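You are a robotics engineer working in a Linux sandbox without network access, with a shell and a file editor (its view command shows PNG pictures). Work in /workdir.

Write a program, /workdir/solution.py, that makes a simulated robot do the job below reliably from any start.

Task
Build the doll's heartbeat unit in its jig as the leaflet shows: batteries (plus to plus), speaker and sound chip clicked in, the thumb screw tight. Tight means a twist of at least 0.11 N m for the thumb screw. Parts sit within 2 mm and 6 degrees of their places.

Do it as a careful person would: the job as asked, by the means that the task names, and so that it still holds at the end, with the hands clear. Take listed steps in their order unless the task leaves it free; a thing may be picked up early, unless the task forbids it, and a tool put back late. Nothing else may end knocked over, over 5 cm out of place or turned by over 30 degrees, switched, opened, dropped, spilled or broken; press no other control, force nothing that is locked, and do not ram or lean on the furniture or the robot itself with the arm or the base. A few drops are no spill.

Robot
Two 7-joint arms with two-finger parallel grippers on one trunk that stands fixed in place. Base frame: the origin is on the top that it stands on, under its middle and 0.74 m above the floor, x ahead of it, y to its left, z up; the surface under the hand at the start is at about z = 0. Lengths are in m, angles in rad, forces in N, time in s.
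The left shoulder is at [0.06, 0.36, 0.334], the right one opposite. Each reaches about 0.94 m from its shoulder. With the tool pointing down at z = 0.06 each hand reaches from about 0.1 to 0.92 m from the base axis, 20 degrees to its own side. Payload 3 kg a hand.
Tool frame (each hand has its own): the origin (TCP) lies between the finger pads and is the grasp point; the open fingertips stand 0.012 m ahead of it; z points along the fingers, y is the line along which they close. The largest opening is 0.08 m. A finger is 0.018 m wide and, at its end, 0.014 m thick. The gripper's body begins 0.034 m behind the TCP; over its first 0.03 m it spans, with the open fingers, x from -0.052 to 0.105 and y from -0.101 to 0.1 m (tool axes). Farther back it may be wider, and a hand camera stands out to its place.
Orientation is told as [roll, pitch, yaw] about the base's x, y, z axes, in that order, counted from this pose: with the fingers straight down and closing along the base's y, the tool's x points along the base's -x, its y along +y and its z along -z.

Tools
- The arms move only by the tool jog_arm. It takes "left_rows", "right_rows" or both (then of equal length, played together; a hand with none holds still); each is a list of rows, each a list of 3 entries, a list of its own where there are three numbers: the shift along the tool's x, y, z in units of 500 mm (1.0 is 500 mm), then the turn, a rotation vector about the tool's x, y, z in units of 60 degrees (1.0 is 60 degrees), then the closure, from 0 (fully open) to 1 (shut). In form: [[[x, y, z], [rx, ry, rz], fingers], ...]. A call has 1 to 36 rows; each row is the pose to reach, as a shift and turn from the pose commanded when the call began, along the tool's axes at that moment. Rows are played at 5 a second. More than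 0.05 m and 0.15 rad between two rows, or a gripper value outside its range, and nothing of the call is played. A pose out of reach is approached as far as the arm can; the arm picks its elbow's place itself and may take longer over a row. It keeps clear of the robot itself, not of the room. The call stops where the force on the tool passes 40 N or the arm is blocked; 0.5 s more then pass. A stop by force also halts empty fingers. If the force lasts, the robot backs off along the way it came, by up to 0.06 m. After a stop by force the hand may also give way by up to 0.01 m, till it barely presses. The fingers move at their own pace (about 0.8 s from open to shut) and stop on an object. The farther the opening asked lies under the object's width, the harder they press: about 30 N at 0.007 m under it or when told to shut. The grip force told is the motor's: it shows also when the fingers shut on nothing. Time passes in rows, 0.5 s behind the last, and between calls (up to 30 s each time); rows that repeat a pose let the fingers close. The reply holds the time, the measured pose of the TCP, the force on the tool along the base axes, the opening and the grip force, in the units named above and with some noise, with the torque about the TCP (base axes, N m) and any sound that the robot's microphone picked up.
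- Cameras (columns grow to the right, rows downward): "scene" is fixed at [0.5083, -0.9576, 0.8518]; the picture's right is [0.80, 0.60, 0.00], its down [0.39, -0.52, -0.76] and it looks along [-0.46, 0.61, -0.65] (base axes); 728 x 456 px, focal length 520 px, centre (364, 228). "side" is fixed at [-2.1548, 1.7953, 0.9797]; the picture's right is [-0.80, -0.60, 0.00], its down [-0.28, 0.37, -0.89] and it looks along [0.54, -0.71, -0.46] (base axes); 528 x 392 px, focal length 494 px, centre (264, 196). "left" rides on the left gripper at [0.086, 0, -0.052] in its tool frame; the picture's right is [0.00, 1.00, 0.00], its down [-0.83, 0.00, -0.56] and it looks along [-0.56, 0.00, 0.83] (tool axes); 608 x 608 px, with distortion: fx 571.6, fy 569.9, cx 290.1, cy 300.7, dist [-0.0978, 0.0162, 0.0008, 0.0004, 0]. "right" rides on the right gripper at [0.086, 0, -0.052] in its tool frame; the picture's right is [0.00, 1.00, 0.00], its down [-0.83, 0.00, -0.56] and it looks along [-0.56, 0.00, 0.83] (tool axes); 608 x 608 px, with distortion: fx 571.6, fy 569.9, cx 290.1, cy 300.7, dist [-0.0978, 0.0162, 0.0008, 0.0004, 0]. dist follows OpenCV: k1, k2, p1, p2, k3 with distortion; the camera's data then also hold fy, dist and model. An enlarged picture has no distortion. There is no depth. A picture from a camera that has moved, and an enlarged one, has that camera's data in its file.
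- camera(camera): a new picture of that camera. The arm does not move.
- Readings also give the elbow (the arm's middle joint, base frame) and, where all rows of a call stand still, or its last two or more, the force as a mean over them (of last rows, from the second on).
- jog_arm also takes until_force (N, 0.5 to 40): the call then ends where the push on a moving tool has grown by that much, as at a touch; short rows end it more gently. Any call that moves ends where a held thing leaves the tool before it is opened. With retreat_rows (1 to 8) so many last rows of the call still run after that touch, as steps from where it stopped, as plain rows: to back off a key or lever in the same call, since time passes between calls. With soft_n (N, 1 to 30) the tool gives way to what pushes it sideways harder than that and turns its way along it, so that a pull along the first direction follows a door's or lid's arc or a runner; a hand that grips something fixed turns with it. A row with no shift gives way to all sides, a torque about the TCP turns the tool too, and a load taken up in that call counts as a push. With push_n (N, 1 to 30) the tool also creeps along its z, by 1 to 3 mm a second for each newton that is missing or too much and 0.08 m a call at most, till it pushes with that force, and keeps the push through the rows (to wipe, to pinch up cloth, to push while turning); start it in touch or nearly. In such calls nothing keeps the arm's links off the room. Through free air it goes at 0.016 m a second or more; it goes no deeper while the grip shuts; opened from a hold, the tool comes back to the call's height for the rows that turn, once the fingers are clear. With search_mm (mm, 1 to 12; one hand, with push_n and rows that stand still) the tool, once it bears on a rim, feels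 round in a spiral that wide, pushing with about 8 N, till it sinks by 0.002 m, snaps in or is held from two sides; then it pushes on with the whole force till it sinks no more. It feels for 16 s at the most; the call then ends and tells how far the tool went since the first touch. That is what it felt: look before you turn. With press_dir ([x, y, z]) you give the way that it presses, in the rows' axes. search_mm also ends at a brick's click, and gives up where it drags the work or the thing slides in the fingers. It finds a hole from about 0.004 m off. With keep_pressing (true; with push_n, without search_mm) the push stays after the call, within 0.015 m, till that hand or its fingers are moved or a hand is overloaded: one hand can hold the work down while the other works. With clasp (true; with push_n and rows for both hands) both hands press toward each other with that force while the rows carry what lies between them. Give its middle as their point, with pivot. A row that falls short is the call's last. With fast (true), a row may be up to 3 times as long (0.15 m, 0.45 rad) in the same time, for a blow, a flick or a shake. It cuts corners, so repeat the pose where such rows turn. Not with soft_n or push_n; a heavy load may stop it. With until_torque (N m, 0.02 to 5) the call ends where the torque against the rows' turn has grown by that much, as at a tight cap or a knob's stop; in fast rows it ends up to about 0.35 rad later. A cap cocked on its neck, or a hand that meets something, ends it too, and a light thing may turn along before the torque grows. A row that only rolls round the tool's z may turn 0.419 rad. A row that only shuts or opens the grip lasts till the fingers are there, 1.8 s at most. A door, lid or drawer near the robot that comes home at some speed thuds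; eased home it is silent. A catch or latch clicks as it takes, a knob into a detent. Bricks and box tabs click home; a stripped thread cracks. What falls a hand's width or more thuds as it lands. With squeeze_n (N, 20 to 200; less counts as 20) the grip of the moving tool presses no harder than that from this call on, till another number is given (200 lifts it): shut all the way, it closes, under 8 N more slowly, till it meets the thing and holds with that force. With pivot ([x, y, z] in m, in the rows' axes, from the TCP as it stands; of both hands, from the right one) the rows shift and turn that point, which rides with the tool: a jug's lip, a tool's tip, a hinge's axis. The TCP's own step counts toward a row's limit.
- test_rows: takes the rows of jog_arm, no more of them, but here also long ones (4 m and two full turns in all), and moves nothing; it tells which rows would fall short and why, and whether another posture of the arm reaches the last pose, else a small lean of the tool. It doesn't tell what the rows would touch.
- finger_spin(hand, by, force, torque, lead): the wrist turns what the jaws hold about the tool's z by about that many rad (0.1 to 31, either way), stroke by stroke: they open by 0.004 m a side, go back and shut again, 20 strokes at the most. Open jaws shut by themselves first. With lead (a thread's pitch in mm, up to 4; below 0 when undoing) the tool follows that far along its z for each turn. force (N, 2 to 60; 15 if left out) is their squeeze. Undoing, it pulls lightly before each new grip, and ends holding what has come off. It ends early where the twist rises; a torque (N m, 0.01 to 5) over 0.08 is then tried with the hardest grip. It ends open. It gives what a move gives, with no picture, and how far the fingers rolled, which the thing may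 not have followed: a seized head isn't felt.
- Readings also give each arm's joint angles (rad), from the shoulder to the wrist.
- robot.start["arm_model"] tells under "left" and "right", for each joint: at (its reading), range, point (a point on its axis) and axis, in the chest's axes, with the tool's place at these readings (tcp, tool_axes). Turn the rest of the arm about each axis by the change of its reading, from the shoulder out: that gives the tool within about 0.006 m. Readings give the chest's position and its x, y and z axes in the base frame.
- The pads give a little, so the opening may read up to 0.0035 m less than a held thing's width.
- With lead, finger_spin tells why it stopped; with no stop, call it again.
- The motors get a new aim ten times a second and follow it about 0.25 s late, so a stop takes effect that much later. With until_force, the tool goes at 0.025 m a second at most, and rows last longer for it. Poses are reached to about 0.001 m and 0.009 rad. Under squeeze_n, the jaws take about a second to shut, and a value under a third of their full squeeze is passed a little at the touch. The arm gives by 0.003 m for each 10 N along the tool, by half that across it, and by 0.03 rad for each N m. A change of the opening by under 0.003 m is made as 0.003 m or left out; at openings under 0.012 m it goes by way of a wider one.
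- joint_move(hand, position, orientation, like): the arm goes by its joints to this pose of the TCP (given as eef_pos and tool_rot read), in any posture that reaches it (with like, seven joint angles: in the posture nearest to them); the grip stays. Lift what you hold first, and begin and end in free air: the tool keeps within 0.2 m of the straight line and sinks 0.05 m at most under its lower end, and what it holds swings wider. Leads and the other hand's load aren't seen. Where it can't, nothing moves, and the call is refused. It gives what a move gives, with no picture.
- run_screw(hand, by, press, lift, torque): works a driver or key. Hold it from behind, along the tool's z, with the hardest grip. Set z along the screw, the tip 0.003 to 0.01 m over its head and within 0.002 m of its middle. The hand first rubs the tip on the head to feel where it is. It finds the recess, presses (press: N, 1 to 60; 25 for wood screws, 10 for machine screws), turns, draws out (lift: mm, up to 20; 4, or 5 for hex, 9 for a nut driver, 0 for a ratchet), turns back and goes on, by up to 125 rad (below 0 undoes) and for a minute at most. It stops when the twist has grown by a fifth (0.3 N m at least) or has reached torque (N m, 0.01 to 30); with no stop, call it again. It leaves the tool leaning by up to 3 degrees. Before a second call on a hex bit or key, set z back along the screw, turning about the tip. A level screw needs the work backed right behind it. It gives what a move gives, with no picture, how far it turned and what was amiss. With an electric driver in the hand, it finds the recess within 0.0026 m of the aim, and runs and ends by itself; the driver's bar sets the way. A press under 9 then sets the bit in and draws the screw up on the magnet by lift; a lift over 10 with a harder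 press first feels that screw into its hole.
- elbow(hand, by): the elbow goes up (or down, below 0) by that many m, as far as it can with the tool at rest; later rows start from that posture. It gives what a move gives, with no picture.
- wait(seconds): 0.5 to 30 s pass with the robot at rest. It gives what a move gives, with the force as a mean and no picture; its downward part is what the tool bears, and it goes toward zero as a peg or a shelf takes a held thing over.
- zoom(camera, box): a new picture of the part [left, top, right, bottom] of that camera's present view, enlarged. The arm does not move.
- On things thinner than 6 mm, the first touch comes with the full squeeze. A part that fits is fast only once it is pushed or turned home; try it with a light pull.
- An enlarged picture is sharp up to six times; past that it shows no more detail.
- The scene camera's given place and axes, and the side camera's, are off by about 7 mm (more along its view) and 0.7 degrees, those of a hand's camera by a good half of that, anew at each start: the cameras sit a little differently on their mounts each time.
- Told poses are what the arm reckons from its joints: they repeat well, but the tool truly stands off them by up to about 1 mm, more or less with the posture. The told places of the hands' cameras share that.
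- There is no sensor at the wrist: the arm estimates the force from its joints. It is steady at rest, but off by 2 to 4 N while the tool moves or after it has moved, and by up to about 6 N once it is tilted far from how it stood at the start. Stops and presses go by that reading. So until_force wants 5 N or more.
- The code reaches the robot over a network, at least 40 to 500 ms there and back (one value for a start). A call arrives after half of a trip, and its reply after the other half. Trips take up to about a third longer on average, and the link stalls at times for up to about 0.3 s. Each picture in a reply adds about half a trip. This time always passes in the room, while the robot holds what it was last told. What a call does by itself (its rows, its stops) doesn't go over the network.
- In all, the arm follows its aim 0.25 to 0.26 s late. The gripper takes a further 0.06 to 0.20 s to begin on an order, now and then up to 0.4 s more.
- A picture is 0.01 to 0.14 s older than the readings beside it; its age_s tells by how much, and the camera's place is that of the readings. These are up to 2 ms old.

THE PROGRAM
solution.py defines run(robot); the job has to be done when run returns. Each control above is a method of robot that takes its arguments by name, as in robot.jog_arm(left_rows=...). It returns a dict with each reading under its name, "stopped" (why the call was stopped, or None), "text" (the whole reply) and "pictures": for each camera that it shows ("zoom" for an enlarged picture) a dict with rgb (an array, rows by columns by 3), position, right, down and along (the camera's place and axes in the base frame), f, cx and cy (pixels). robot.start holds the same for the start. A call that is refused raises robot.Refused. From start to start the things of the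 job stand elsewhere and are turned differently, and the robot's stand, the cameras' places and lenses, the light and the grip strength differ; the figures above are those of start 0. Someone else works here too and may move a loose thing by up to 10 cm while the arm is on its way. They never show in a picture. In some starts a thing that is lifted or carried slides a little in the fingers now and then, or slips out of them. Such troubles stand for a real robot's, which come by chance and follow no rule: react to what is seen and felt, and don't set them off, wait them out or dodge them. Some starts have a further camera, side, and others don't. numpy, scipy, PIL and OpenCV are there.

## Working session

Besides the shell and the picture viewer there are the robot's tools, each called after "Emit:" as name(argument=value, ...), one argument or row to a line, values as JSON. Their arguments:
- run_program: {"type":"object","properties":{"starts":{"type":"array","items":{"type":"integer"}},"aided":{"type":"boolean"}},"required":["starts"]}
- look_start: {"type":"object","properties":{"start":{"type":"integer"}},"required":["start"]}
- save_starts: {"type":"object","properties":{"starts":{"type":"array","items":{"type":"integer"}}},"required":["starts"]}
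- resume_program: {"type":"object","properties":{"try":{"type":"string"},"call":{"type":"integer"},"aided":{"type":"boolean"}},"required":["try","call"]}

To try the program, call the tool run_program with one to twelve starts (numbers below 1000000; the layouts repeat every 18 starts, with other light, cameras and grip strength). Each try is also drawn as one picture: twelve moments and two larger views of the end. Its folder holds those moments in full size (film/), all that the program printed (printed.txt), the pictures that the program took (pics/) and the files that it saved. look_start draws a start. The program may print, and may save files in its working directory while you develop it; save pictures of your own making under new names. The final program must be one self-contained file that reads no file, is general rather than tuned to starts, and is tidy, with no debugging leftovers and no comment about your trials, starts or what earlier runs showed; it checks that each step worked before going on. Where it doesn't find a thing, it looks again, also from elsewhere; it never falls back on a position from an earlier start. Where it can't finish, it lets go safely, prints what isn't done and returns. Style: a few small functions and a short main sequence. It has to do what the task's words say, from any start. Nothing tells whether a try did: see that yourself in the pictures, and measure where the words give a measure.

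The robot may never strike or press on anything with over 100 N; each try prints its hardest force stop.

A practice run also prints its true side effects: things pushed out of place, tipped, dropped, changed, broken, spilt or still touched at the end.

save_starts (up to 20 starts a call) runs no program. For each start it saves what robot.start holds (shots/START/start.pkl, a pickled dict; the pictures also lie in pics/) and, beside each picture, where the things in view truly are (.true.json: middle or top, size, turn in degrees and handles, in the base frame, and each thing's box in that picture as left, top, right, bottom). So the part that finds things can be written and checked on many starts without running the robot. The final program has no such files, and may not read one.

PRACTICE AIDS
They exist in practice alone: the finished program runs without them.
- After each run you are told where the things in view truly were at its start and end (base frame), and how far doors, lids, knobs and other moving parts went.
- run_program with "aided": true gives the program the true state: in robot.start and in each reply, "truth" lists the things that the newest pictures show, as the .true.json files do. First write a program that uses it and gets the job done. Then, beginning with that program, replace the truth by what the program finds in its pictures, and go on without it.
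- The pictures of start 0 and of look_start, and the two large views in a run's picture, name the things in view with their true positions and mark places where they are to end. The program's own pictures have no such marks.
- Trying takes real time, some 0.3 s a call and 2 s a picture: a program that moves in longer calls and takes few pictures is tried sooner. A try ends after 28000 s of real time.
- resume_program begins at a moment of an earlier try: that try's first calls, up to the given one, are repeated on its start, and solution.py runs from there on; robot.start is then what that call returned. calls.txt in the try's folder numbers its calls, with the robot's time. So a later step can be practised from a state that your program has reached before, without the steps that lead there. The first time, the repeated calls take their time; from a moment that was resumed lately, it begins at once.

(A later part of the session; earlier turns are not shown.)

```bash
cd /workdir && sed -n 421,780p solution.py
```

```text
        at, shown = self.index(self.pixels(points)), facing > 0.25
        agree = np.where(self.clear[at], self.colours[(shape.spots[:, 6].astype(int), *at)], 0.3)
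        return (score + (agree * shown).sum(1) / np.maximum(shown.sum(1), 1)) / 2

    def shows(self, shape, where):
        """The likeness of what is not hidden of a shape at one pose in the base frame."""
        edges, spots = (rows[self.sees(apply(where, rows[:, :3]))] for rows in (shape.edges, shape.spots))
        return self.likeness(Shape(edges, spots, shape.solids), inv(self.camera) @ where[None], 1)[0]

    def nearest_edges(self, pixels, across, reach):
        """Looks across each edge point for the picture's edge; gives its offset and strength."""
        smooth = cv2.GaussianBlur(self.light, (0, 0), max(0.8, reach / 5))
        steps = np.arange(-reach - 1, reach + 1.01, 0.25)
        samples = pixels[:, None] + across[:, None] * steps[:, None]
        profile = sum(cv2.remap(smooth, np.float32(samples + across[:, None, ::-1] * [shift, -shift]), None,
                                cv2.INTER_LINEAR) for shift in (-1.5, 0, 1.5)) / 3
        slope, steps = norm(profile[:, 8:] - profile[:, :-8], axis=2), steps[4:-4]
        best = (slope * np.exp(-0.5 * (steps / reach) ** 2)).argmax(1).clip(1, len(steps) - 2)
        before, peak, after = (slope[np.arange(len(best)), best + k] for k in (-1, 0, 1))
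        offset = steps[best] + 0.125 * np.clip((before - after) / (before - 2 * peak + after - 1e-9), -2, 2)
        return offset, np.where((peak > before) | (best > 1), peak, 0) * (best < len(steps) - 2)


def fit_edges(sights, slack, reaches, values):
    """Finds the numbers that bring shapes onto the edges in pictures.

    A sight is a view, a shape, and a function from the numbers to the shape's place before
    the camera. slack is how far each number is expected to stray from 0.
    Gives the numbers and the share of the edge points that were found again.
    """
    for reach in reaches:
        matches, count = [], 0
        for view, shape, place in sights:
            pixels, across, shown = view.edge_pixels(shape.edges, place(values))
            shown &= view.clear[view.index(pixels)] > 0
            if shown.any():
                offset, strength = view.nearest_edges(pixels[shown], across[shown], reach)
                found = np.flatnonzero(shown)[strength > 0.15]
                target = (pixels[found] * across[found]).sum(1) + offset[strength > 0.15]
                matches.append((view, place, shape.edges[found, :3], across[found], target))
                count += shown.sum()

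        def misses(trial):
            return np.concatenate([(view.pixels(apply(place(trial), points)) * across).sum(1) - target
                                   for view, place, points, across, target in matches] + [[]])

        for _ in range(3):
            miss = misses(values)
            weight = 1 / (1 + (miss / (reach / 4)) ** 2) * 60 / max(count, 60) / (reach / 4) ** 2
            slopes = np.transpose([(misses(values + 1e-3 * d) - miss) * 1e3 for d in np.diag(slack)])
            step = np.linalg.solve(slopes.T * weight @ slopes + np.eye(len(slack)),
                                   slopes.T @ (weight * miss) + values / slack)
            values = values - step * slack
    return values, (abs(misses(values)) < 1).sum() / max(count, 20)


def search(views, shape, guesses, spread):
    """Climbs from many guesses of a shape's pose to the one that the pictures bear out best."""
    def scores(places, blur):
        return np.concatenate([np.mean([view.likeness(shape, inv(view.camera) @ chunk, blur) for view in views], 0)
                               for chunk in np.array_split(places, len(places) // 3000 + 1)])

    random, some = np.random.default_rng(0), guesses[::len(guesses) // 40 + 1]
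    shown = np.any([view.edge_pixels(shape.edges, inv(view.camera) @ some)[2] for view in views], axis=(0, 1))
    shape = Shape(shape.edges[shown][::shown.sum() // 200 + 1], shape.spots, shape.solids)
    blur = max(spread[:3]) * views[0].focus[0] / np.median((inv(views[0].camera) @ some)[:, 2, 3]) / 2
    for scale in (1, 0.6, 0.35, 0.2, 0.12):
        if len(guesses) < 500:
            jitter = poses(random.normal(size=(1000, 6)) * spread * scale)
            guesses = np.r_[guesses, guesses[np.arange(1000) % len(guesses)] @ jitter]
        guesses = guesses[np.argsort(-scores(guesses, max(blur * scale, 1)))[:40]]
    return guesses[0], scores(guesses[:1], 1)[0]


def measure(views, part, guess, slack, least=0.5):
    """The exact pose of a part that lies within about slack of a guess."""
    slack = np.array(slack, float) * [1, 1, 1, 1, not part.rolls, part.symmetry > 0] + 1e-3
    found, _ = search(views, part.shape, guess[None], slack)
    if not part.shape.solids:
        sights = [(view, part.shape, lambda d, view=view: inv(view.camera) @ guess @ pose(*d)) for view in views]
        found = guess @ pose(*fit_edges(sights, slack, (4, 3, 2, 2), numbers(inv(guess) @ found))[0])
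    if views[-1].shows(part.shape, found) < least:
        raise Trouble(f'the {part.name} is not where it should be')
    return found


def scan(view, part):
    """The pose that looks most like the part in a picture taken from above, or None."""
    step, least = (3, 0.05) if part.size[1] < 30 else (6, 0.4)
    stride = int(step * view.focus[0] / view.camera[2, 3])
    near = cv2.blur(np.float32(view.colours[COLOURS.index(part.colour)] * view.clear), (5 * stride, 5 * stride))
    pixels = np.argwhere(near[::stride, ::stride] > least)[:, ::-1] * stride
    rows = [[x, y, 5, 0, 0, yaw] for x, y, _ in view.on_level(pixels, 5 + part.size[2])
            for yaw in range(0, part.symmetry or 1, 60 if part.shape.solids else 12)]
    if not rows:
        return None
    return search([view], part.shape, poses(np.array(rows)), np.array([step] * 3 + [0, 0, 8 * (part.symmetry > 0)]))[0]


def spot(views, part):
    """Where the pictures from above agree best that the part lies, and how alike it looks there."""
    best = None, 0
    for guess in [scan(view, part) for view in views]:
        showing = [] if guess is None else [view for view in views if view.sees(guess[:3, 3])]
        if len(showing) > 1:
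            found = search(showing, part.shape, guess[None], np.array([3, 3, 6, 0, 0, 3 * (part.symmetry > 0)]))
            best = max(best, found, key=lambda pair: pair[1])
    return best


def tell_lie(views, ways, place):
    """Which of the ways to lie fits close pictures of a rough place best, the pose in that way and the likeness."""
    results = []
    for way in ways:
        rows = product((-4, 0, 4), (-4, 0, 4), range(-12, 13, 4), [0], [0], range(0, way.symmetry or 1, 12))
        guesses = poses(np.array(list(rows)) + np.r_[place[:3, 3], 0, 0, 0])
        spread = np.array([3, 3, 3, 2, 2 * (not way.rolls), 8 * (way.symmetry > 0)])
        found, likeness = search(views, way.shape, guesses, spread)
        detail, sunk = np.log(len(way.shape.edges) + 1), max(-1 - found[2, 3], 0)
        results.append((likeness + 0.12 * detail - 0.05 * sunk, likeness, way, found))
    _, likeness, way, found = max(results, key=lambda result: result[0])
    return way, level(found, 90) if way.passes else found, likeness


# ---------------------------------------------------------------- arms

class Hand:
    """One arm with its gripper and camera."""

    def __init__(self, robot, name):
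        self.robot, self.name = robot, name
        self.side = 1 if name == 'right' else -1
        self.shoulder = np.array([60.0, -360.0 * self.side])
        self.over_work, self.halfway, self.parked = (
            pose(x, y, HIGH, yaw=yaw * self.side) @ DOWN
            for x, y, yaw in ((330, -80, 90), (480, -400 * self.side, 40), (80, -860 * self.side, -40)))
        self.clicked, self.grey, self.leaflet = False, None, None
        self.read(robot.start)
        self.aim, self.opening = self.tool.copy(), 80.0
        self.mount = inv(self.tool) @ camera_pose(robot.start['pictures'][name])

    def read(self, reply):
        self.tool = pose(*np.multiply(reply[self.name + '_eef_pos'], 1000),
                         *np.degrees(reply[self.name + '_tool_rot'])) @ DOWN
        self.width = reply[self.name + '_grip_width'] * 1000
        self.swivel = reply[self.name + '_joint angles'][2]
        self.stopped = reply.get('stopped') or ''
        self.clicked |= 'heard: snap' in reply.get('text', '')

    @property
    def holding(self):
        return self.opening == 0 and self.width > 0.8

    def bearing(self, goal):
        x, y = goal[:2, 3] - self.shoulder
        return np.degrees(np.arctan2(y, x))

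    def twist(self, goal):
        """How far the wrist is from the middle of its range at this pose."""
        return wrap(heading(goal) - self.bearing(goal) - 45 * self.side)

    def intrusion(self, goal):
        """How far the hand would reach into the leaflet at this pose."""
        x, y, z = apply(inv(self.leaflet) @ goal, HAND_CORNERS).T
        return np.minimum(x - 0.51 * z, 215 - abs(y)).max()

    def strain(self, goal):
        """Little for an easy pose; more near the arm's limits, the leaflet, the mast or the other arm."""
        distance, twist = norm(goal[:2, 3] - self.shoulder), abs(self.twist(goal))
        corners = apply(goal, HAND_CORNERS)[:, :2]
        mast, other = (norm(corners - centre, axis=1).min() for centre in ([0, 0], self.shoulder * [1, -1]))
        excess = [320 - distance, distance - 760, 10 * (twist - 150),
                  4 * (self.intrusion(goal) + 15), 4 * (50 - mast), 2 * (130 - other)]
        return np.maximum(excess, 0).sum() + twist / 50

    def rows(self, path):
        """A list of poses as the argument for jog_arm or test_rows."""
        closure = float(np.clip(1 - self.opening / 80, 0, 1))
        return {self.name + '_rows': [[((inv(self.aim) @ p)[:3, 3] / 500).tolist(),
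                                       (turn_between(self.aim, p) * 3 / np.pi).tolist(), closure] for p in path]}

    def play(self, path, **options):
        """Plays a list of poses and keeps track of the pose that the arm aims at."""
        for first in range(0, len(path), 36):
            self.read(self.robot.jog_arm(**self.rows(path[first:first + 36]), **options))
            if 'line' in self.stopped:
                way = (path[-1] - self.aim)[:3, 3]
                self.aim = blend(self.aim, path[-1], (self.tool - self.aim)[:3, 3] @ way / (way @ way + 1e-9))
                return
            if self.stopped:
                self.aim = self.tool.copy()
                return
            self.aim = path[first:first + 36][-1]

    def move(self, *goals):
        """Goes through free air along straight lines, and learns from how far off it ends."""
        pace = 15 if self.holding else 35
        for way in goals, goals[-1:]:
            self.play([p for a, b in zip((self.aim,) + way, way) for p in steps(a, b, pace)] + [way[-1]])
            if self.stopped:
                break
            if norm((self.tool - self.aim)[:3, 3]) < 4:
                self.aim = blend(self.aim, self.tool, 0.4)
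                return
            self.aim = self.tool.copy()
        raise Trouble(f'the {self.name} arm did not get through')

    def route(self, goal, z):
        """The way up to z, round the shoulder and down to a pose, with the wrist turning the way that it can go."""
        start, end = at_height(self.aim, max(z, self.aim[2, 3])), at_height(goal, max(z, goal[2, 3]))
        sweep, turn = self.bearing(end) - self.bearing(start), self.twist(end) - self.twist(start)

        def swept(tool, share):
            return pose(*self.shoulder, yaw=sweep * share) @ pose(*-self.shoulder) @ tool @ pose(yaw=-turn * share)

        shares = np.linspace(0, 1, 2 + int(max(abs(sweep) / 15, abs(turn) / 90)))
        return [blend(swept(start, share), swept(end, share - 1), share) for share in shares] + [goal]

    def travel(self, goal, z=0):
        self.move(*self.route(goal, z))

    def reaches(self, goal):
        """Asks, without moving, whether the arm can come down to a pose."""
        return 'fall short' not in self.robot.test_rows(**self.rows(self.route(goal, CLEAR)))['text']

    def swing(self, goal):
        """Goes by the joints to a high pose. The elbow comes up first, or the hand would swing wide."""
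        x, y, z, *angles = numbers(goal @ DOWN)
        shoulder, wrist = np.radians([self.side * self.bearing(goal), -self.side * self.twist(goal) - 45])
        like = [shoulder, 0, 0, 2.3, 0, 0.9, wrist] if goal[2, 2] < -0.75 else [0.6, 0, 0, 2.6, 1.8, 0.9, -2.5]
        try:
            if abs(self.swivel) > 0.4:
                self.read(self.robot.elbow(hand=self.name, by=0.4))
            self.read(self.robot.joint_move(hand=self.name, position=[x / 1000, y / 1000, z / 1000],
                                            orientation=np.radians(angles).tolist(), like=like))
        except self.robot.Refused:
            return self.travel(goal)
        self.aim = self.tool.copy()
        if self.stopped:
            raise Trouble(f'the {self.name} arm did not get through')

    def carry(self, goal):
        """Goes slowly to a high pose; by the joints only where the arm's posture is in the way."""
        try:
            self.travel(goal, 130)
        except Trouble:
            if self.stopped:
                raise
            self.swing(goal)

    def park(self):
        self.swing(self.halfway)
        self.swing(self.parked)

    def probe(self, goal, force=6, step=2):
        """Goes straight to a pose or until it feels a push; tells whether the way was free."""
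        self.play(steps(self.aim, goal, step), until_force=force)
        return not self.stopped

    def lower(self, z, force=6, step=2):
        self.probe(at_height(self.aim, z), force, step)

    def feel(self):
        """Feels round with a light push until what the hand holds sinks in."""
        self.play([self.aim] * 2, push_n=8, search_mm=2)
        self.aim = self.tool.copy()

    def rise(self, z):
        self.move(at_height(self.aim, max(z, self.aim[2, 3])))

    def grip(self, opening):
        self.opening = opening
        self.play([self.aim])

    def spin(self, by, torque):
        """Turns the thumb screw stroke by stroke; tells whether the twist reached the torque."""
        self.read(self.robot.finger_spin(hand=self.name, by=by, lead=0.7, torque=torque))
        self.aim, self.opening = self.tool.copy(), self.width
        return 'rose to the torque' in self.stopped

    def picture(self):
        return View(self.robot.camera(camera=self.name)['pictures'][self.name], self)

    def look(self):
        return self.picture().without_fingers()

    def look_from(self, goal, z, *turns):
        """A picture from height z over a pose, with the hand turned from it by the widest angle that is easy."""
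        ways = {turn: at_height(goal, z) @ pose(yaw=turn) for turn in turns}
        self.travel(ways[min(turns, key=lambda turn: self.strain(ways[turn]) - abs(turn) / 6)], z)
        return self.look()

    def look_across(self, goal, z):
        return self.look_from(goal, z, 90, -90, 45, -45)

    def look_round(self, goal):
        """Two pictures from different sides, the last as the hand will come to a pose."""
        self.opening = 80
        return [self.look_across(goal, 100), self.look_from(goal, CLEAR, 0)]

    def look_all_round(self, goal):
        self.opening = 80
        return [self.look_from(goal, 90, *turns) for turns in ((90, 45), (0,), (-90, -45))]

    def let_go(self):
        self.grip(self.width + 10)
        self.rise(CLEAR)


# ---------------------------------------------------------------- the bench

class Bench:
    """The two hands, of which one at a time is over the work, and what is known of the work."""

    def __init__(self, robot):
        self.right, self.left = self.hands = Hand(robot, 'right'), Hand(robot, 'left')
        self.hand, self.jig = self.right, None
        self.views, self.built, self.doubts, self.tried = [], [], [], []

    def call(self, hand):
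        """Brings a hand over the work, in a fresh posture; the other one makes room first."""
        self.hand.carry(self.hand.over_work)
        if self.hand is not hand:
            self.hand.park()
            self.hand = hand
            hand.swing(hand.halfway)
        hand.swing(hand.over_work)

    def use(self, hand):
        if hand is not self.hand or hand.aim[2, 3] > 250:
            self.call(hand)

    def survey(self, x, z):
        """Takes a row of overlapping pictures from straight above."""
        self.call(self.right)
        self.right.grip(80)
        self.views = []
        for y in -120, 40, 160, -280, -440:
            self.right.swing(pose(x, y, z, roll=180, yaw=180) @ inv(self.right.mount))
            self.views.append(self.right.look())
        self.find_leaflet()

    def find_leaflet(self):
        rows = product(range(380, 560, 6), range(-500, 300, 25), [0], [0], [0], range(-15, 16, 3))
        found, _ = search(self.views, LEAFLET_SHAPE, poses(np.array(list(rows))), np.array([6, 12, 0, 0, 0, 2]))
        self.right.leaflet = self.left.leaflet = found

    def clutter(self, points):
        """The share of these points over the bench where something stands, as far as the last pictures tell."""
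        points = np.c_[points[:, :2], np.full(len(points), 3)]
        free = np.any([view.bare(points) for view in self.views], axis=0)
        free |= ~np.any([view.sees(points) for view in self.views], axis=0)
        return np.mean(~free | (abs(apply(inv(self.jig), points)[:, :2]) < JIG.size[:2]).all(1))

    def crowding(self, tool, opening):
        """The clutter under the open fingers."""
        prints = [(x, side * (opening / 2 + y), 0) for x in (-10, 0, 10) for y in (1, 8, 15) for side in (1, -1)]
        return self.clutter(apply(tool, np.array(prints)))

    def effort(self, hand, tool, opening):
```

```bash
cd /workdir && sed -n 781,1130p solution.py
```

```text
        return hand.strain(tool) + 300 * self.crowding(tool, opening) + 10 * (hand is not self.hand)

    def times_tried(self, tool):
        """How often the fingers have gone for the present part in about this way."""
        return sum(norm((tool - tried)[:2, 3]) < 10 and abs(tool[:3, 1] @ tried[:3, 1]) > 0.85 for tried in self.tried)

    def find(self, *ways):
        """Roughly how and where a part lies; takes new pictures, also from elsewhere, if the last do not show it.

        The leaflet's pictures of the parts are left out, and at first so is what looked doubtful from close by.
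        """
        twins = [other.corners(self.jig @ other.in_jig()) for other in self.built if other.shape is ways[0].shape]
        for station, doubts, least in ((None, [], 0.62), ((290, 460), self.doubts, 0.62),
                                       ((310, 390), [], 0.56), ((350, 420), [], 0.5)):
            if station:
                self.survey(*station)
            views = [view.without(apply(self.right.leaflet, LEAFLET_CORNERS), *twins, *doubts) for view in self.views]
            way, found, likeness = max(((way, *spot(views, way)) for way in ways), key=lambda result: result[2])
            if likeness > least:
                return way, found
        raise Trouble(f'the {ways[0].name} is nowhere to be seen')


def calibrate(bench, hand):
    """Finds how a camera sits on its hand, from its own fingers and the jig seen from all sides."""
    bench.call(hand)
    hand.opening, views = 44, [hand.picture()]
    for z, yaw in (100, 0), (100, 170), (100, 90), (170, 90):
        hand.travel(bench.jig @ pose(z=z, yaw=yaw * hand.side) @ DOWN)
        views.append(hand.picture())
    views, last, pads = views[1:], views[-1], fingers(hand.width)
    hand.mount = inv(search([last], pads, last.tool[None], np.array([5, 3, 4, 0, 0, 0]))[0]) @ last.camera
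    jig = at_height(search(views[::-1], JIG.shape, bench.jig[None], np.array([6, 6, 1, 0, 0, 1]))[0], 0)
    sights = [(view, pads, lambda d: inv(hand.mount @ pose(*d[6:]))) for view in views]
    sights += [(view.without_fingers(), JIG.shape,
                lambda d, view=view: inv(view.camera @ pose(*d[6:])) @ jig @ pose(*d[:6])) for view in views]
    slack = np.array([3, 3, 0.7, 0.05, 0.05, 1, 2, 2, 2, 0.5, 0.5, 0.5])
    values, share = fit_edges(sights, slack, (8, 6, 4, 3, 2, 2), np.zeros(12))
    hand.mount, bench.jig = hand.mount @ pose(*values[6:]), jig @ pose(*values[:6])
    return share > 0.7


def prepare(bench):
    """Finds the jig and the leaflet, and calibrates both cameras."""
    for hand in bench.hands:
        hand.rise(HIGH)
    bench.left.park()
    bench.jig = at_height(bench.find(JIG)[1], 0)
    for hand in bench.hands:
        if not any(calibrate(bench, hand) for _ in range(3)):
            raise Trouble(f'the {hand.name} camera does not make out the jig')
    bench.find_leaflet()


# ---------------------------------------------------------------- picking up

def choose(bench, part, place):
    """Calls the hand that best reaches both a part and its seat; gives the way to hold the part."""
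    seat = bench.jig @ part.in_jig()
    ways = [(hand, place @ pose(yaw=turn), part.grasp @ pose(yaw=flip) @ DOWN) for hand in bench.hands
            for turn in range(0, 360, part.symmetry or 15) for flip in ((0,) if part.passes else (0, 180))]

    def cost(way):
        hand, turned, grasp = way
        onward = 0 if part.passes else hand.strain(seat @ grasp) + 3 * norm(turn_between(turned, seat))
        return bench.effort(hand, turned @ grasp, part.width + 12) + onward

    hand, place, grasp = min(ways, key=cost)
    bench.use(hand)
    return place, grasp


def look_closer(bench, part, way, place):
    """Tells from close by how a small part lies; where there is no room to look, takes hold of it to move it clear."""
    turned, grasp = choose(bench, part, place)
    try:
        return tell_lie(bench.hand.look_all_round(turned @ grasp), LIES[part], place)
    except Trouble:
        snatch(bench, way, place)
        return way, place, 0


def locate(bench, part, disturbed):
    """Where a part is and, if it may have fallen, in which way it lies."""
    if not (disturbed and part in LIES):
        return bench.find(part)
    way, place = bench.find(*LIES[part])
    if part is LID:         # large enough to tell from afar
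        return way, at_height(place, 0) if way.passes else place
    way, place, likeness = look_closer(bench, part, way, place)
    if likeness < 0.62:
        bench.doubts.append(part.corners(place @ np.diag([2, 2, 1, 1])))
    if likeness < 0.5:
        raise Trouble(f'the {part.name} is not made out')
    return way if way.passes else part, place


def close_on(hand, part, place, grasp):
    """Goes the last of the way to a part, grips it and gives its pose in the hand."""
    hand.move(place @ grasp @ pose(z=-20))
    hand.probe(hand.aim @ pose(z=(inv(hand.aim) @ place @ grasp)[2, 3]), step=3)
    if (inv(hand.tool) @ place @ grasp)[2, 3] > 6:
        raise Trouble(f'the fingers do not get round the {part.name}')
    hand.grip(0)
    if abs(hand.width + 1.3 - part.width) > 2:
        hand.grip(part.width + 12)
        raise Trouble(f'the fingers missed the {part.name}')
    shift = numbers(inv(hand.tool) @ place @ grasp)
    hand.clicked = False
    return pose(shift[0], 0, shift[2]) @ inv(grasp)


def take(hand, part, place, grasp, disturbed):
    """Measures a part from two sides while closing in on it from above, and grips it."""
    hand.opening, place = part.width + 12, level(place)
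    depth, tilt = (0.5, 0.3) if part.passes else (5, 3 if disturbed else 0.3)
    views = [hand.look_across(place @ grasp, (place @ grasp)[2, 3] + 85)]
    place = measure(views, part, place, [5, 5, depth, 0.3, 0.3, 5], 0.4)
    hand.travel(pose(z=70) @ place @ grasp)
    if not hand.probe(pose(z=24) @ place @ grasp, force=15, step=4):
        raise Trouble(f'something is in the way to the {part.name}')
    place = level(measure(views + [hand.look()], part, place, [1.5, 1.5, 1.5, tilt, tilt, 1.5]))
    return close_on(hand, part, place, grasp)


def pass_on(bench, part, held):
    """Hands a part to the other hand in mid-air; both lean inward, with their cameras apart."""
    giver, taker = bench.hand, bench.left if bench.hand is bench.right else bench.right
    lean = np.degrees(np.arccos(np.clip((held @ part.grasp @ DOWN)[2, 2], -1, 1))) * 0.49
    offer, receive = (pose(390, 0, 230, roll=lean * hand.side) @ pose(yaw=90 * hand.side) @ DOWN
                      for hand in (giver, taker))
    giver.carry(offer)
    place = giver.tool @ held
    grasp = min((part.grasp @ pose(yaw=flip) @ DOWN for flip in (0, 180)),
                key=lambda grasp: norm(turn_between(place @ grasp, receive)))
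    taker.opening, views = part.width + 12, []
    try:
        taker.swing(taker.halfway)
        taker.swing(place @ grasp @ pose(z=-150))
        for offset in pose(0, 45, -70), pose(z=-24):
            taker.move(place @ grasp @ offset)
            views.append(taker.look())
        place = measure(views, part, place, [1.5, 1.5, 1.5, 1.5, 0.2, 0.2], 0.3)
        held = close_on(taker, part, place, grasp)
        giver.grip(giver.width + 14)
        giver, taker = taker, giver
    finally:
        bench.hand, empty = giver, taker
        empty.move(empty.aim @ pose(z=-100))
        empty.park()
        bench.hand.carry(at_height(bench.hand.over_work, 150))
    return held


def snatch(bench, part, place):
    """Takes hold of a part any way that it comes, where it leans or has no room for the proper grip."""
    (x, y, _), centre, ways = part.size, pose(*part.corners(place).mean(0)[:2], FINGERTIP + 1), []
    for hand, turn in product(bench.hands, range(0, 360, 10 if y < 20 else 90)):
        width, length = (x, y) if turn % 180 else (y, x)
        for lean, share in product((0, 20, -20), (-1, -0.5, 0, 0.5, 1)):
            tool = centre @ pose(yaw=heading(place) + turn) @ pose(share * max(6, length - 22), pitch=lean) @ DOWN
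            if width < 33:
                cost = bench.effort(hand, tool, 2 * width + 13) + 24 * abs(share) + 1.5 * abs(lean)
                ways.append((cost + 80 * bench.times_tried(tool), hand, tool, 2 * width + 13))
    ways = sorted(ways, key=lambda way: way[0])[:40]
    hand = ways[0][1]
    bench.use(hand)
    _, _, tool, hand.opening = next((way for way in ways if way[1] is hand and hand.reaches(way[2])), ways[0])
    bench.tried.append(tool)
    hand.travel(at_height(tool, CLEAR), CLEAR)
    hand.lower(tool[2, 3], step=3)
    hand.grip(0)


def free_spot(bench, part):
    """A bare patch of the bench with room for a part, near the hand and in easy reach of both arms."""
    disc = np.array([point for point in product(np.linspace(-1, 1, 13), repeat=2) if norm(point) <= 1.1])
    patch = disc * [60, max(1.7 * part.size[1], 60)]

    def cost(spot):
        cramped = sum(max(340 - norm(spot - hand.shoulder), 0) for hand in bench.hands)
        return 2000 * bench.clutter(patch + spot) + norm(spot - bench.hand.aim[:2, 3]) / 20 + cramped

    return min(np.array(list(product(range(160, 341, 20), range(-300, 251, 25)))), key=cost)


def set_aside(bench, part):
    """Sets down what the hand still holds, unless that is fixed in place, and lets go."""
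    hand = bench.hand
    hand.grip(hand.opening)
    if hand.holding and hand.probe(pose(z=15) @ hand.aim, force=28, step=3):
        hand.travel(pose(*free_spot(bench, part), CLEAR, yaw=90 * hand.side) @ DOWN, CLEAR)
        hand.lower(FINGERTIP)
    hand.let_go()
    bench.views = []


# ---------------------------------------------------------------- building in

def measure_seat(bench, part, grasp):
    """Where a part has to go, from what can be seen of its host."""
    covers = [other.corners(bench.jig @ other.in_jig()) for other in bench.built
              if other.in_jig()[2, 3] > part.host.in_jig()[2, 3]]
    views = [view.without(*covers) for view in bench.hand.look_round(bench.jig @ part.in_jig() @ grasp)]
    return measure(views, part.host, bench.jig @ part.host.in_jig(), [1, 1, 0.5, 0.1, 0.1, 1]) @ part.seat


def check_hold(hand, part, held):
    """The part's pose in the hand, after what it may have slid."""
    view = hand.look()
    seen = measure([view], part, view.tool @ held @ pose(z=-2), [0.1, 0.1, 3, 0.3, 0.3, 0.3], 0.4)
    return pose(z=(inv(view.tool) @ seen - held)[2, 3]) @ held


def nudge_in(hand, seat):
    """Sets the case free and nudges it by its post to all sides, so that it drops off the rim into its pocket."""
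    hand.grip(CASE.width + 6)
    for yaw in heading(hand.aim), 90 * hand.side, heading(hand.aim):
        middle = pose(*seat[:2, 3], seat[2, 3] + CASE.size[2] + 6, yaw=yaw) @ DOWN
        hand.travel(middle)
        for y in 7, -7:
            hand.probe(middle @ pose(y=y), step=1.5)
        hand.move(middle)


def put(hand, part, held, seat):
    """Carries a part over and lowers it into its seat, feeling for the way in if it stays on the rim."""
    held = min((held @ pose(yaw=turn) for turn in range(0, 360, part.symmetry or 180)),
               key=lambda turned: round(hand.strain(seat @ inv(turned)) / 10))
    for dx, dy in (0, 0), (0, 0), (0.7, 0), (-0.7, 0), (0, 0.7), (0, -0.7):
        over = at_height(pose(dx, dy) @ seat, 50) @ inv(held)
        hand.travel(over, over[2, 3])
        held = check_hold(hand, part, held)
        hand.move(pose(z=-4) @ over)
        home = (seat @ inv(held))[2, 3]
        hand.lower(home - 1.5, step=1.5)
        if not hand.holding:
            raise Trouble(f'the {part.name} slipped out')
        if part.entered < hand.tool[2, 3] - home < 8:
            if part is CASE:        # its post gives too little hold to feel with
                return nudge_in(hand, seat)
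            hand.feel()
        if hand.tool[2, 3] - home < part.entered:
            return
    raise Trouble(f'the {part.name} does not go into its seat')


def press(hand, part, seat):
    """Pushes a part home with the shut fingertips, a little harder each time, until it clicks."""
    top = seat[2, 3] + part.size[2] + FINGERTIP
    hand.grip(0)
    hand.move(pose(*seat[:2, 3], top + 15, yaw=heading(hand.aim)) @ DOWN)
    for force in 12, 20, 28, 34:
        hand.lower(top - 20, force, 1)
        if hand.clicked:
            return hand.rise(CLEAR)
    raise Trouble(f'the {part.name} does not click in')


def tighten(hand, seat):
    """Runs the thumb screw down until it resists with more than the 0.11 N m that count as tight."""
    for _ in range(7):
        tight = hand.spin(9, 0.15)
        hand.move(at_height(hand.aim, (seat @ SCREW.grasp)[2, 3] + 2.5))    # fingers on the lid would add to the twist
        if tight:
            hand.spin(1, 0.18)
            return
    raise Trouble('the thumb screw does not get tight')


def check_home(hand, part, seat):
    """Looks from two sides whether a part that does not click sits level in its seat."""
    views = hand.look_round(seat @ pose(yaw=90 * hand.side) @ DOWN)
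    tilt = 0.5 if part is SCREW else 2      # the screw's head is too small to show a lean
    off = numbers(inv(seat) @ measure(views, part, seat, [1.5, 1.5, 2, tilt, tilt, 2], 0.4))
    if norm(off[:2]) > 4 or off[2] > 1.4 or norm(off[3:]) > 4:
        raise Trouble(f'the {part.name} is not home')


def fetch(bench, part, place, grasp, disturbed):
    """Gets a part upright into a hand and gives its pose there; one that is hemmed in is first moved clear."""
    tool = place @ grasp
    seated = not part.passes and norm((place - bench.jig @ part.in_jig())[:2, 3]) < max(part.size[1] - 15, 3)
    crowded = bench.hand.intrusion(tool) > 0 or part.passes and bench.crowding(tool, part.width + 12) > 0.05
    if crowded or bench.times_tried(tool) and not seated:
        snatch(bench, part, place)
        raise Trouble(f'the {part.name} needs more room')
    bench.tried.append(tool)
    held = take(bench.hand, part, place, grasp, disturbed)
    bench.tried = []
    if part.passes:
        held = held @ part.lie
        for way in part.passes:
            held = pass_on(bench, way, held)
        if part.name == LID.name:
            raise Trouble('the lid needs a new look, to tell its ends apart')
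    return held


def fasten(hand, part, seat):
    """Lets go of a part in its seat, makes it fast and checks that it is home."""
    if part is SCREW:
        tighten(hand, seat)
    hand.let_go()
    if part.clicks:
        press(hand, part, seat)
    else:
        check_home(hand, part, seat)


def build_in(bench, part):
    """Builds one part in; after any trouble it looks for the part anew and starts over."""
    seat, bench.doubts, bench.tried = bench.jig @ part.in_jig(), [], []
    for attempt in range(12):
        with suppress(Trouble):
            if attempt:
                set_aside(bench, part)
            way, place = locate(bench, part, attempt > 0)
            distance = norm((place - seat)[:2, 3])
            place, grasp = choose(bench, way, place)
            if distance > 80 and not way.passes or not attempt:
                seat = measure_seat(bench, part, grasp)
            held = fetch(bench, way, place, grasp, attempt > 0)
            bench.views = [view.without(way.corners(place)) for view in bench.views]
            if way is not SCREW or distance > 3:        # a screw that is in its hole stays there
                put(bench.hand, part, held, seat)
            fasten(bench.hand, part, seat)
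            bench.built.append(part)
            return
    raise Trouble(f'the {part.name} would not go in')


def run(robot):
    bench = Bench(robot)
    parts = [CASE, *BATTERIES, BOARD, CHIP, SPEAKER, LID, SCREW]
    try:
        prepare(bench)
        for part in parts:
            build_in(bench, part)
    except (Trouble, robot.Refused) as trouble:
        remaining = parts[len(bench.built):]
        print(f'Stopped, as {trouble}. Not built in:', ', '.join(part.name for part in remaining))
        with suppress(Trouble, robot.Refused):
            set_aside(bench, remaining[0])
    with suppress(Trouble, robot.Refused):
        bench.hand.carry(bench.hand.over_work)
```

```bash
cd /workdir && cat dev/mp.py && for s in 226 227 228 229 230 231 232 233 234 235 236 243; do d=runs/055_start$s; echo "== $s printed: $(cat $d/printed.txt | head -3)"; awk '{printf "%s", substr($4,1,1)=="j"?(substr($4,3,1)=="g"?".":"J"):substr($4,1,1)}' $d/calls.txt; echo; done; head -5 runs/055_start226/calls.txt; ls runs/055_start226 runs/055_start226/pics | head -30
```

```text
import sys,cv2,numpy as np,glob,json
run=sys.argv[1]; size=int(sys.argv[2]); ims=[]
for n in sys.argv[3:]:
    f=glob.glob(f'/workdir/runs/{run}/pics/{int(n):03d}_*.png')[0]
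    im=cv2.resize(cv2.imread(f),(size,size),interpolation=cv2.INTER_AREA); j=json.load(open(f[:-3]+'json'))
    cv2.putText(im,f.split('/')[-1][:-4]+' %d %d %d'%tuple(np.array(j['position'])*1000),(5,18),0,.5,(0,255,255),1); ims.append(im)
c=min(len(ims),1300//size)
while len(ims)%c: ims.append(ims[0]*0)
cv2.imwrite('/tmp/a.png',np.vstack([np.hstack(ims[i:i+c]) for i in range(0,len(ims),c)]))
== 226 printed: 
..JJ.J.JceJceJceJcJc.Jc.c.c.c.c.JJJJc.c.c.c.c.c.c.c..c....c..................c.c.c.c.c..c....c..........c.c.c..c....c.........c.c.c..c....c.....c.c.c.c.c..c....c...........c.c.c..c....eJJJJ.JceJceJcJcJc.JJJJ.c.c.c.c.c.c..c....c..........JJJJ.c.c.c..c....c.....c.c.c.c.c..c....c..f.f.f.f...c.c.
== 227 printed: 
..JJ.J.JceJceJcJcJc.Jc.c.c.c.c.JJJJc.c.c.c.c.c.c.c..c....c.....c.c.c.c.c..c....c.........c.c.c..c....c.........c.c.c..c....c.....c.c.c.c.c..c....c...........c.c.c..c....c..........eJJJJ.c.c.c..c....c.....c.c.c.c.c..c....c..f.f.f.f...c.c.
== 228 printed: 
..eJJ.J.JceJceJceJcJc.Jc.c.c.c.c.JJJJc.c.c.c.c.c.c.c..c....c.....c.c.c.c.c..c....c.........c.c.c..c....c.........c.c.c..c....c.....c.c.c.c.c..c....c..........c.c.c..c....c..........eJJJJ.c.c.c..c....c.....c.c.c.c.c..c....c..f.f.f.f...c.c.
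== 229 printed: 
..JJ.J.JceJceJcJcJc.Jc.c.c.c.c.JJJJc.c.c.c.c.c.c.c..c....c..................c.c.c.c.c..c....c..........c.c.c..c....c.........c.c.c..c....c.....c.c.c.c.c..c....c...........c.c.c..c....c...........eJJJJ.c.c.c..c....c.....c.c.c.c.c..c....c..f.f.f.f...c.c.
== 230 printed: 
..JJ.J.JceJceJcJcJc.Jc.c.c.c.c.JJJJc.c.c.c.c.c.c.c..c....c..................c.c.c.c.c..c....c.........c.c.c..c....c.........c.c.c..c....c.....c.c.c.c.c..c....c............c.c.c..c....c..........eJJJJ.c.c.c..c....c.....c.c.c.c.c..c....c..f.f.f.f...c.c.
== 231 printed: 
..JJ.J.JceJceJcJcJc.Jc.c.c.c.c.JJJJc.c.c.c.c.c.c.c..c....JJJJ.JceJceJcJcJc.J.c.c.c..c........J.JceJceJcJcJc.J.c.c.c..c....c.....c.c.JJJJ.c.c.c..c....c.........c.c.c..c....c.........c.c.c..c....c.....c.c.c.c.c..c....c...........c.c.c..c....c..........JJJJ.c.c.c..c....c.....c.c.c.c.c..c....c..f.f.f.f...c.c.
== 232 printed: 
..JJ.J.JceJceJcJcJc.Jc.c.c.c.c.JJJJc.c.c.c.c.c.c.c..c....c..................c.c.c.c.c..c........eJJJJ.JceJceJcJcJc.JJJJ.c.c.c..c....c.........c.c.c..c....c.........c.c.c..c....c.....c.c.c.c.c..c....c...........c.c.c..c....c..........JJJJ.c.c.c..c....c.....c.c.c.c.c..c....c..f.f.f.f...c.c.
== 233 printed: 
..JJ.J.JceJceJcJcJc.Jc.c.c.c.c.JJJJc.c.c.c.c.c.c.c..c....eJJJJ.JceJceJcJcJc.J.c.c.c..c....c..................c.c.JJJJ.c.c.c..c....c.........c.c.c..c....c..........c.c.c..c....c.....c.c.c.c.c..c....c..........c.c.c..c....c...........JJJJ.c.c.c..c....c......c.c.c.c.c..c....c..f.f.f.f...c.c.
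== 234 printed: 
..JJ.J.JceJceJceJcJc.Jc.c.c.c.c.JJJJc.c.c.c.c.c.c.c..c....c..................c.c.c.c.c..c....c..........c.c.c..c....c.........c.c.c..c....c.....c.c.c.c.c..c....c..........c.c.c..c....c..........c.c.c..c....c......c.c.c.c.c..c....c..f.f.f.f...c.c.
== 235 printed: 
..JJ.J.JceJceJcJcJc.Jc.c.c.c.c.JJJJc.c.c.c.c.c.c.c..c....eJJJJ.JceJceJcJcJc.J.c.c.c..c....c..................c.c.JJJJ.c.c.c..c....c.........c.c.c..c....c..........c.c.c..c....c.....c.c.c.c.c..c....c..........c.c.c..c....c..........JJJJ.c.c.c..c....c.....c.c.c.c.c..c....c..f.f.f.f...c.c.
== 236 printed: 
..JJ.J.JceJceJcJcJc.Jc.c.c.c.c.JJJJc.c.c.c.c.c.c.c..c....c.....c.c.c.c.c..c....c.........c.c.c..c....c..........c.c.c..c....c.....c.c.c.c.c..c....c...........c.c.c..c....c..........eJJJJ.c.c.c..c....c.....c.c.c.c.c..c....c..f.f.f.f...c.c.
== 243 printed: 
..JJ.eJ.JceJceJcJcJc.Jc.c.c.c.c.JJJJc.c.c.c.c.c.c.c..c....c.....c.c.JJJJ.c.c.c..c....c.........c.c.c..c....c................eJ.JceJceJceJcJc.J.c.c.c..c....c.....c.c.JJJJ.c.c.c..c....c..........c.c.c..c....c..........c.c.c..c....c.....c.c.c.c.c..c....c..f.f.f.f...c.c.
1 1.4 s jog_arm
2 3.1 s jog_arm
3 5.6 s joint_move
4 8.9 s joint_move
5 12.6 s jog_arm
runs/055_start226:
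calls.txt
film
film.png
pics
printed.txt
solution.py

runs/055_start226/pics:
000_left.json
000_left.png
000_right.json
000_right.png
000_scene.json
000_scene.png
000_side.json
000_side.png
011_right.json
011_right.png
015_right.json
015_right.png
019_right.json
019_right.png
022_right.json
022_right.png
025_right.json
025_right.png
029_right.json
029_right.png
032_right.json
```

```bash
cd /workdir && for s in 226 229 230 231 232 233 234 235 243; do echo "== $s"; ls runs/055_start$s/pics | grep png | sed 's/_right.png/r/;s/_left.png/l/' | grep -v "^000" | tr '\n' ' '; echo; done
```

```text
== 226
011r 015r 019r 022r 025r 029r 032r 035r 037r 040r 048l 051l 054l 056l 059l 062l 064l 067l 071l 077l 101l 103l 106l 108l 110l 114l 120l 133l 135l 137l 141l 147l 158l 160l 162l 166l 171l 178l 180l 182l 185l 187l 190l 196l 209l 211l 213l 217l 230r 233r 236r 238r 240r 248l 250l 252l 255l 257l 259l 262l 268l 285r 287r 289r 293r 298r 304r 307r 309r 311r 313r 316r 321r 337r 339r 
== 229
011r 015r 019r 021r 024r 028r 031r 034r 036r 039r 047l 050l 053l 055l 058l 061l 063l 066l 070l 076l 099l 102l 104l 107l 109l 113l 119l 132l 134l 136l 140l 146l 157l 159l 161l 165l 170l 177l 179l 181l 184l 186l 189l 195l 208l 210l 213l 216l 221l 241r 243r 246r 249r 254r 261r 263r 265r 267r 269r 273r 278r 294r 296r 
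== 230
011r 015r 019r 021r 024r 028r 031r 034r 036r 039r 047l 050l 053l 055l 058l 061l 063l 066l 070l 076l 099l 102l 104l 107l 109l 113l 119l 131l 133l 135l 139l 145l 156l 158l 161l 164l 170l 176l 179l 181l 183l 185l 189l 194l 209l 212l 214l 217l 222l 241r 243r 246r 249r 254r 261r 263r 265r 267r 269r 273r 278r 294r 296r 
== 231
011r 015r 019r 021r 024r 028r 031r 034r 036r 039r 047l 050l 053l 055l 058l 061l 063l 066l 070l 083r 087r 090r 093r 095r 100r 102r 105r 108r 122r 125r 129r 131r 133r 138r 140r 143r 146r 152r 158r 161r 169l 171l 173l 177l 182l 193l 196l 198l 201l 207l 218l 220l 222l 226l 231l 238l 240l 242l 244l 246l 250l 255l 268l 270l 272l 276l 281l 298r 301r 303r 306r 311r 318r 320r 322r 324r 326r 330r 335r 351r 353r 
== 232
011r 015r 019r 022r 024r 028r 031r 034r 036r 039r 047l 050l 053l 055l 058l 061l 063l 066l 070l 076l 099l 102l 104l 107l 109l 113l 131r 135r 138r 140r 142r 151l 153l 155l 159l 164l 176l 178l 180l 183l 189l 200l 203l 205l 208l 214l 220l 222l 225l 227l 229l 232l 238l 251l 253l 255l 258l 263l 281r 283r 285r 289r 294r 300r 302r 305r 307r 309r 312r 317r 333r 335r 
== 233
011r 015r 019r 021r 024r 028r 031r 034r 036r 039r 047l 050l 053l 055l 058l 061l 063l 066l 070l 084r 088r 091r 093r 096r 101r 103r 106r 109r 115r 138r 140r 148l 151l 153l 156l 162l 173l 176l 178l 181l 187l 199l 201l 203l 207l 212l 219l 221l 223l 225l 228l 231l 236l 248l 251l 253l 256l 261l 280r 283r 285r 288r 293r 301r 303r 305r 307r 309r 313r 318r 334r 336r 
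== 234
011r 015r 019r 022r 025r 029r 031r 034r 036r 038r 047l 050l 053l 055l 058l 061l 063l 066l 070l 076l 099l 101l 104l 106l 108l 112l 118l 130l 133l 135l 138l 144l 156l 158l 160l 164l 169l 176l 178l 180l 183l 185l 188l 194l 206l 208l 210l 214l 219l 231l 233l 236l 239l 244l 252l 254l 256l 259l 261l 264l 269l 285l 287l 
== 235
011r 015r 019r 021r 024r 028r 030r 034r 036r 039r 047l 050l 053l 055l 058l 061l 063l 066l 070l 085r 088r 092r 094r 096r 101r 103r 106r 109r 115r 137r 140r 148l 150l 153l 156l 162l 173l 175l 177l 181l 186l 198l 201l 203l 206l 212l 218l 220l 223l 225l 227l 230l 236l 248l 250l 252l 255l 260l 278r 280r 282r 285r 291r 297r 299r 302r 304r 306r 309r 314r 330r 332r 
== 243
013r 016r 020r 023r 025r 029r 032r 035r 037r 040r 048l 051l 054l 056l 059l 062l 064l 067l 071l 077l 084l 087l 096r 098r 101r 104r 110r 122r 124r 127r 130r 136r 160r 163r 166r 169r 171r 176r 178r 180r 184r 189r 196r 198r 206l 208l 210l 214l 219l 231l 234l 236l 239l 244l 256l 259l 261l 264l 269l 276l 278l 280l 282l 284l 288l 293l 309l 311l 
```

```bash
cd /workdir && python dev/mp.py 055_start226 320 190 196 209 211 213 217 230 233 248 250 255 257 && cp /tmp/a.png /tmp/a226.png && python dev/mp.py 055_start231 320 15 19 66 70 87 90 105 108 125 129 143 146 && cp /tmp/a.png /tmp/a231.png && python dev/mp.py 055_start232 320 107 109 113 131 135 138 142 151 && cp /tmp/a.png /tmp/a232.png
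```

```text
(no output)
```

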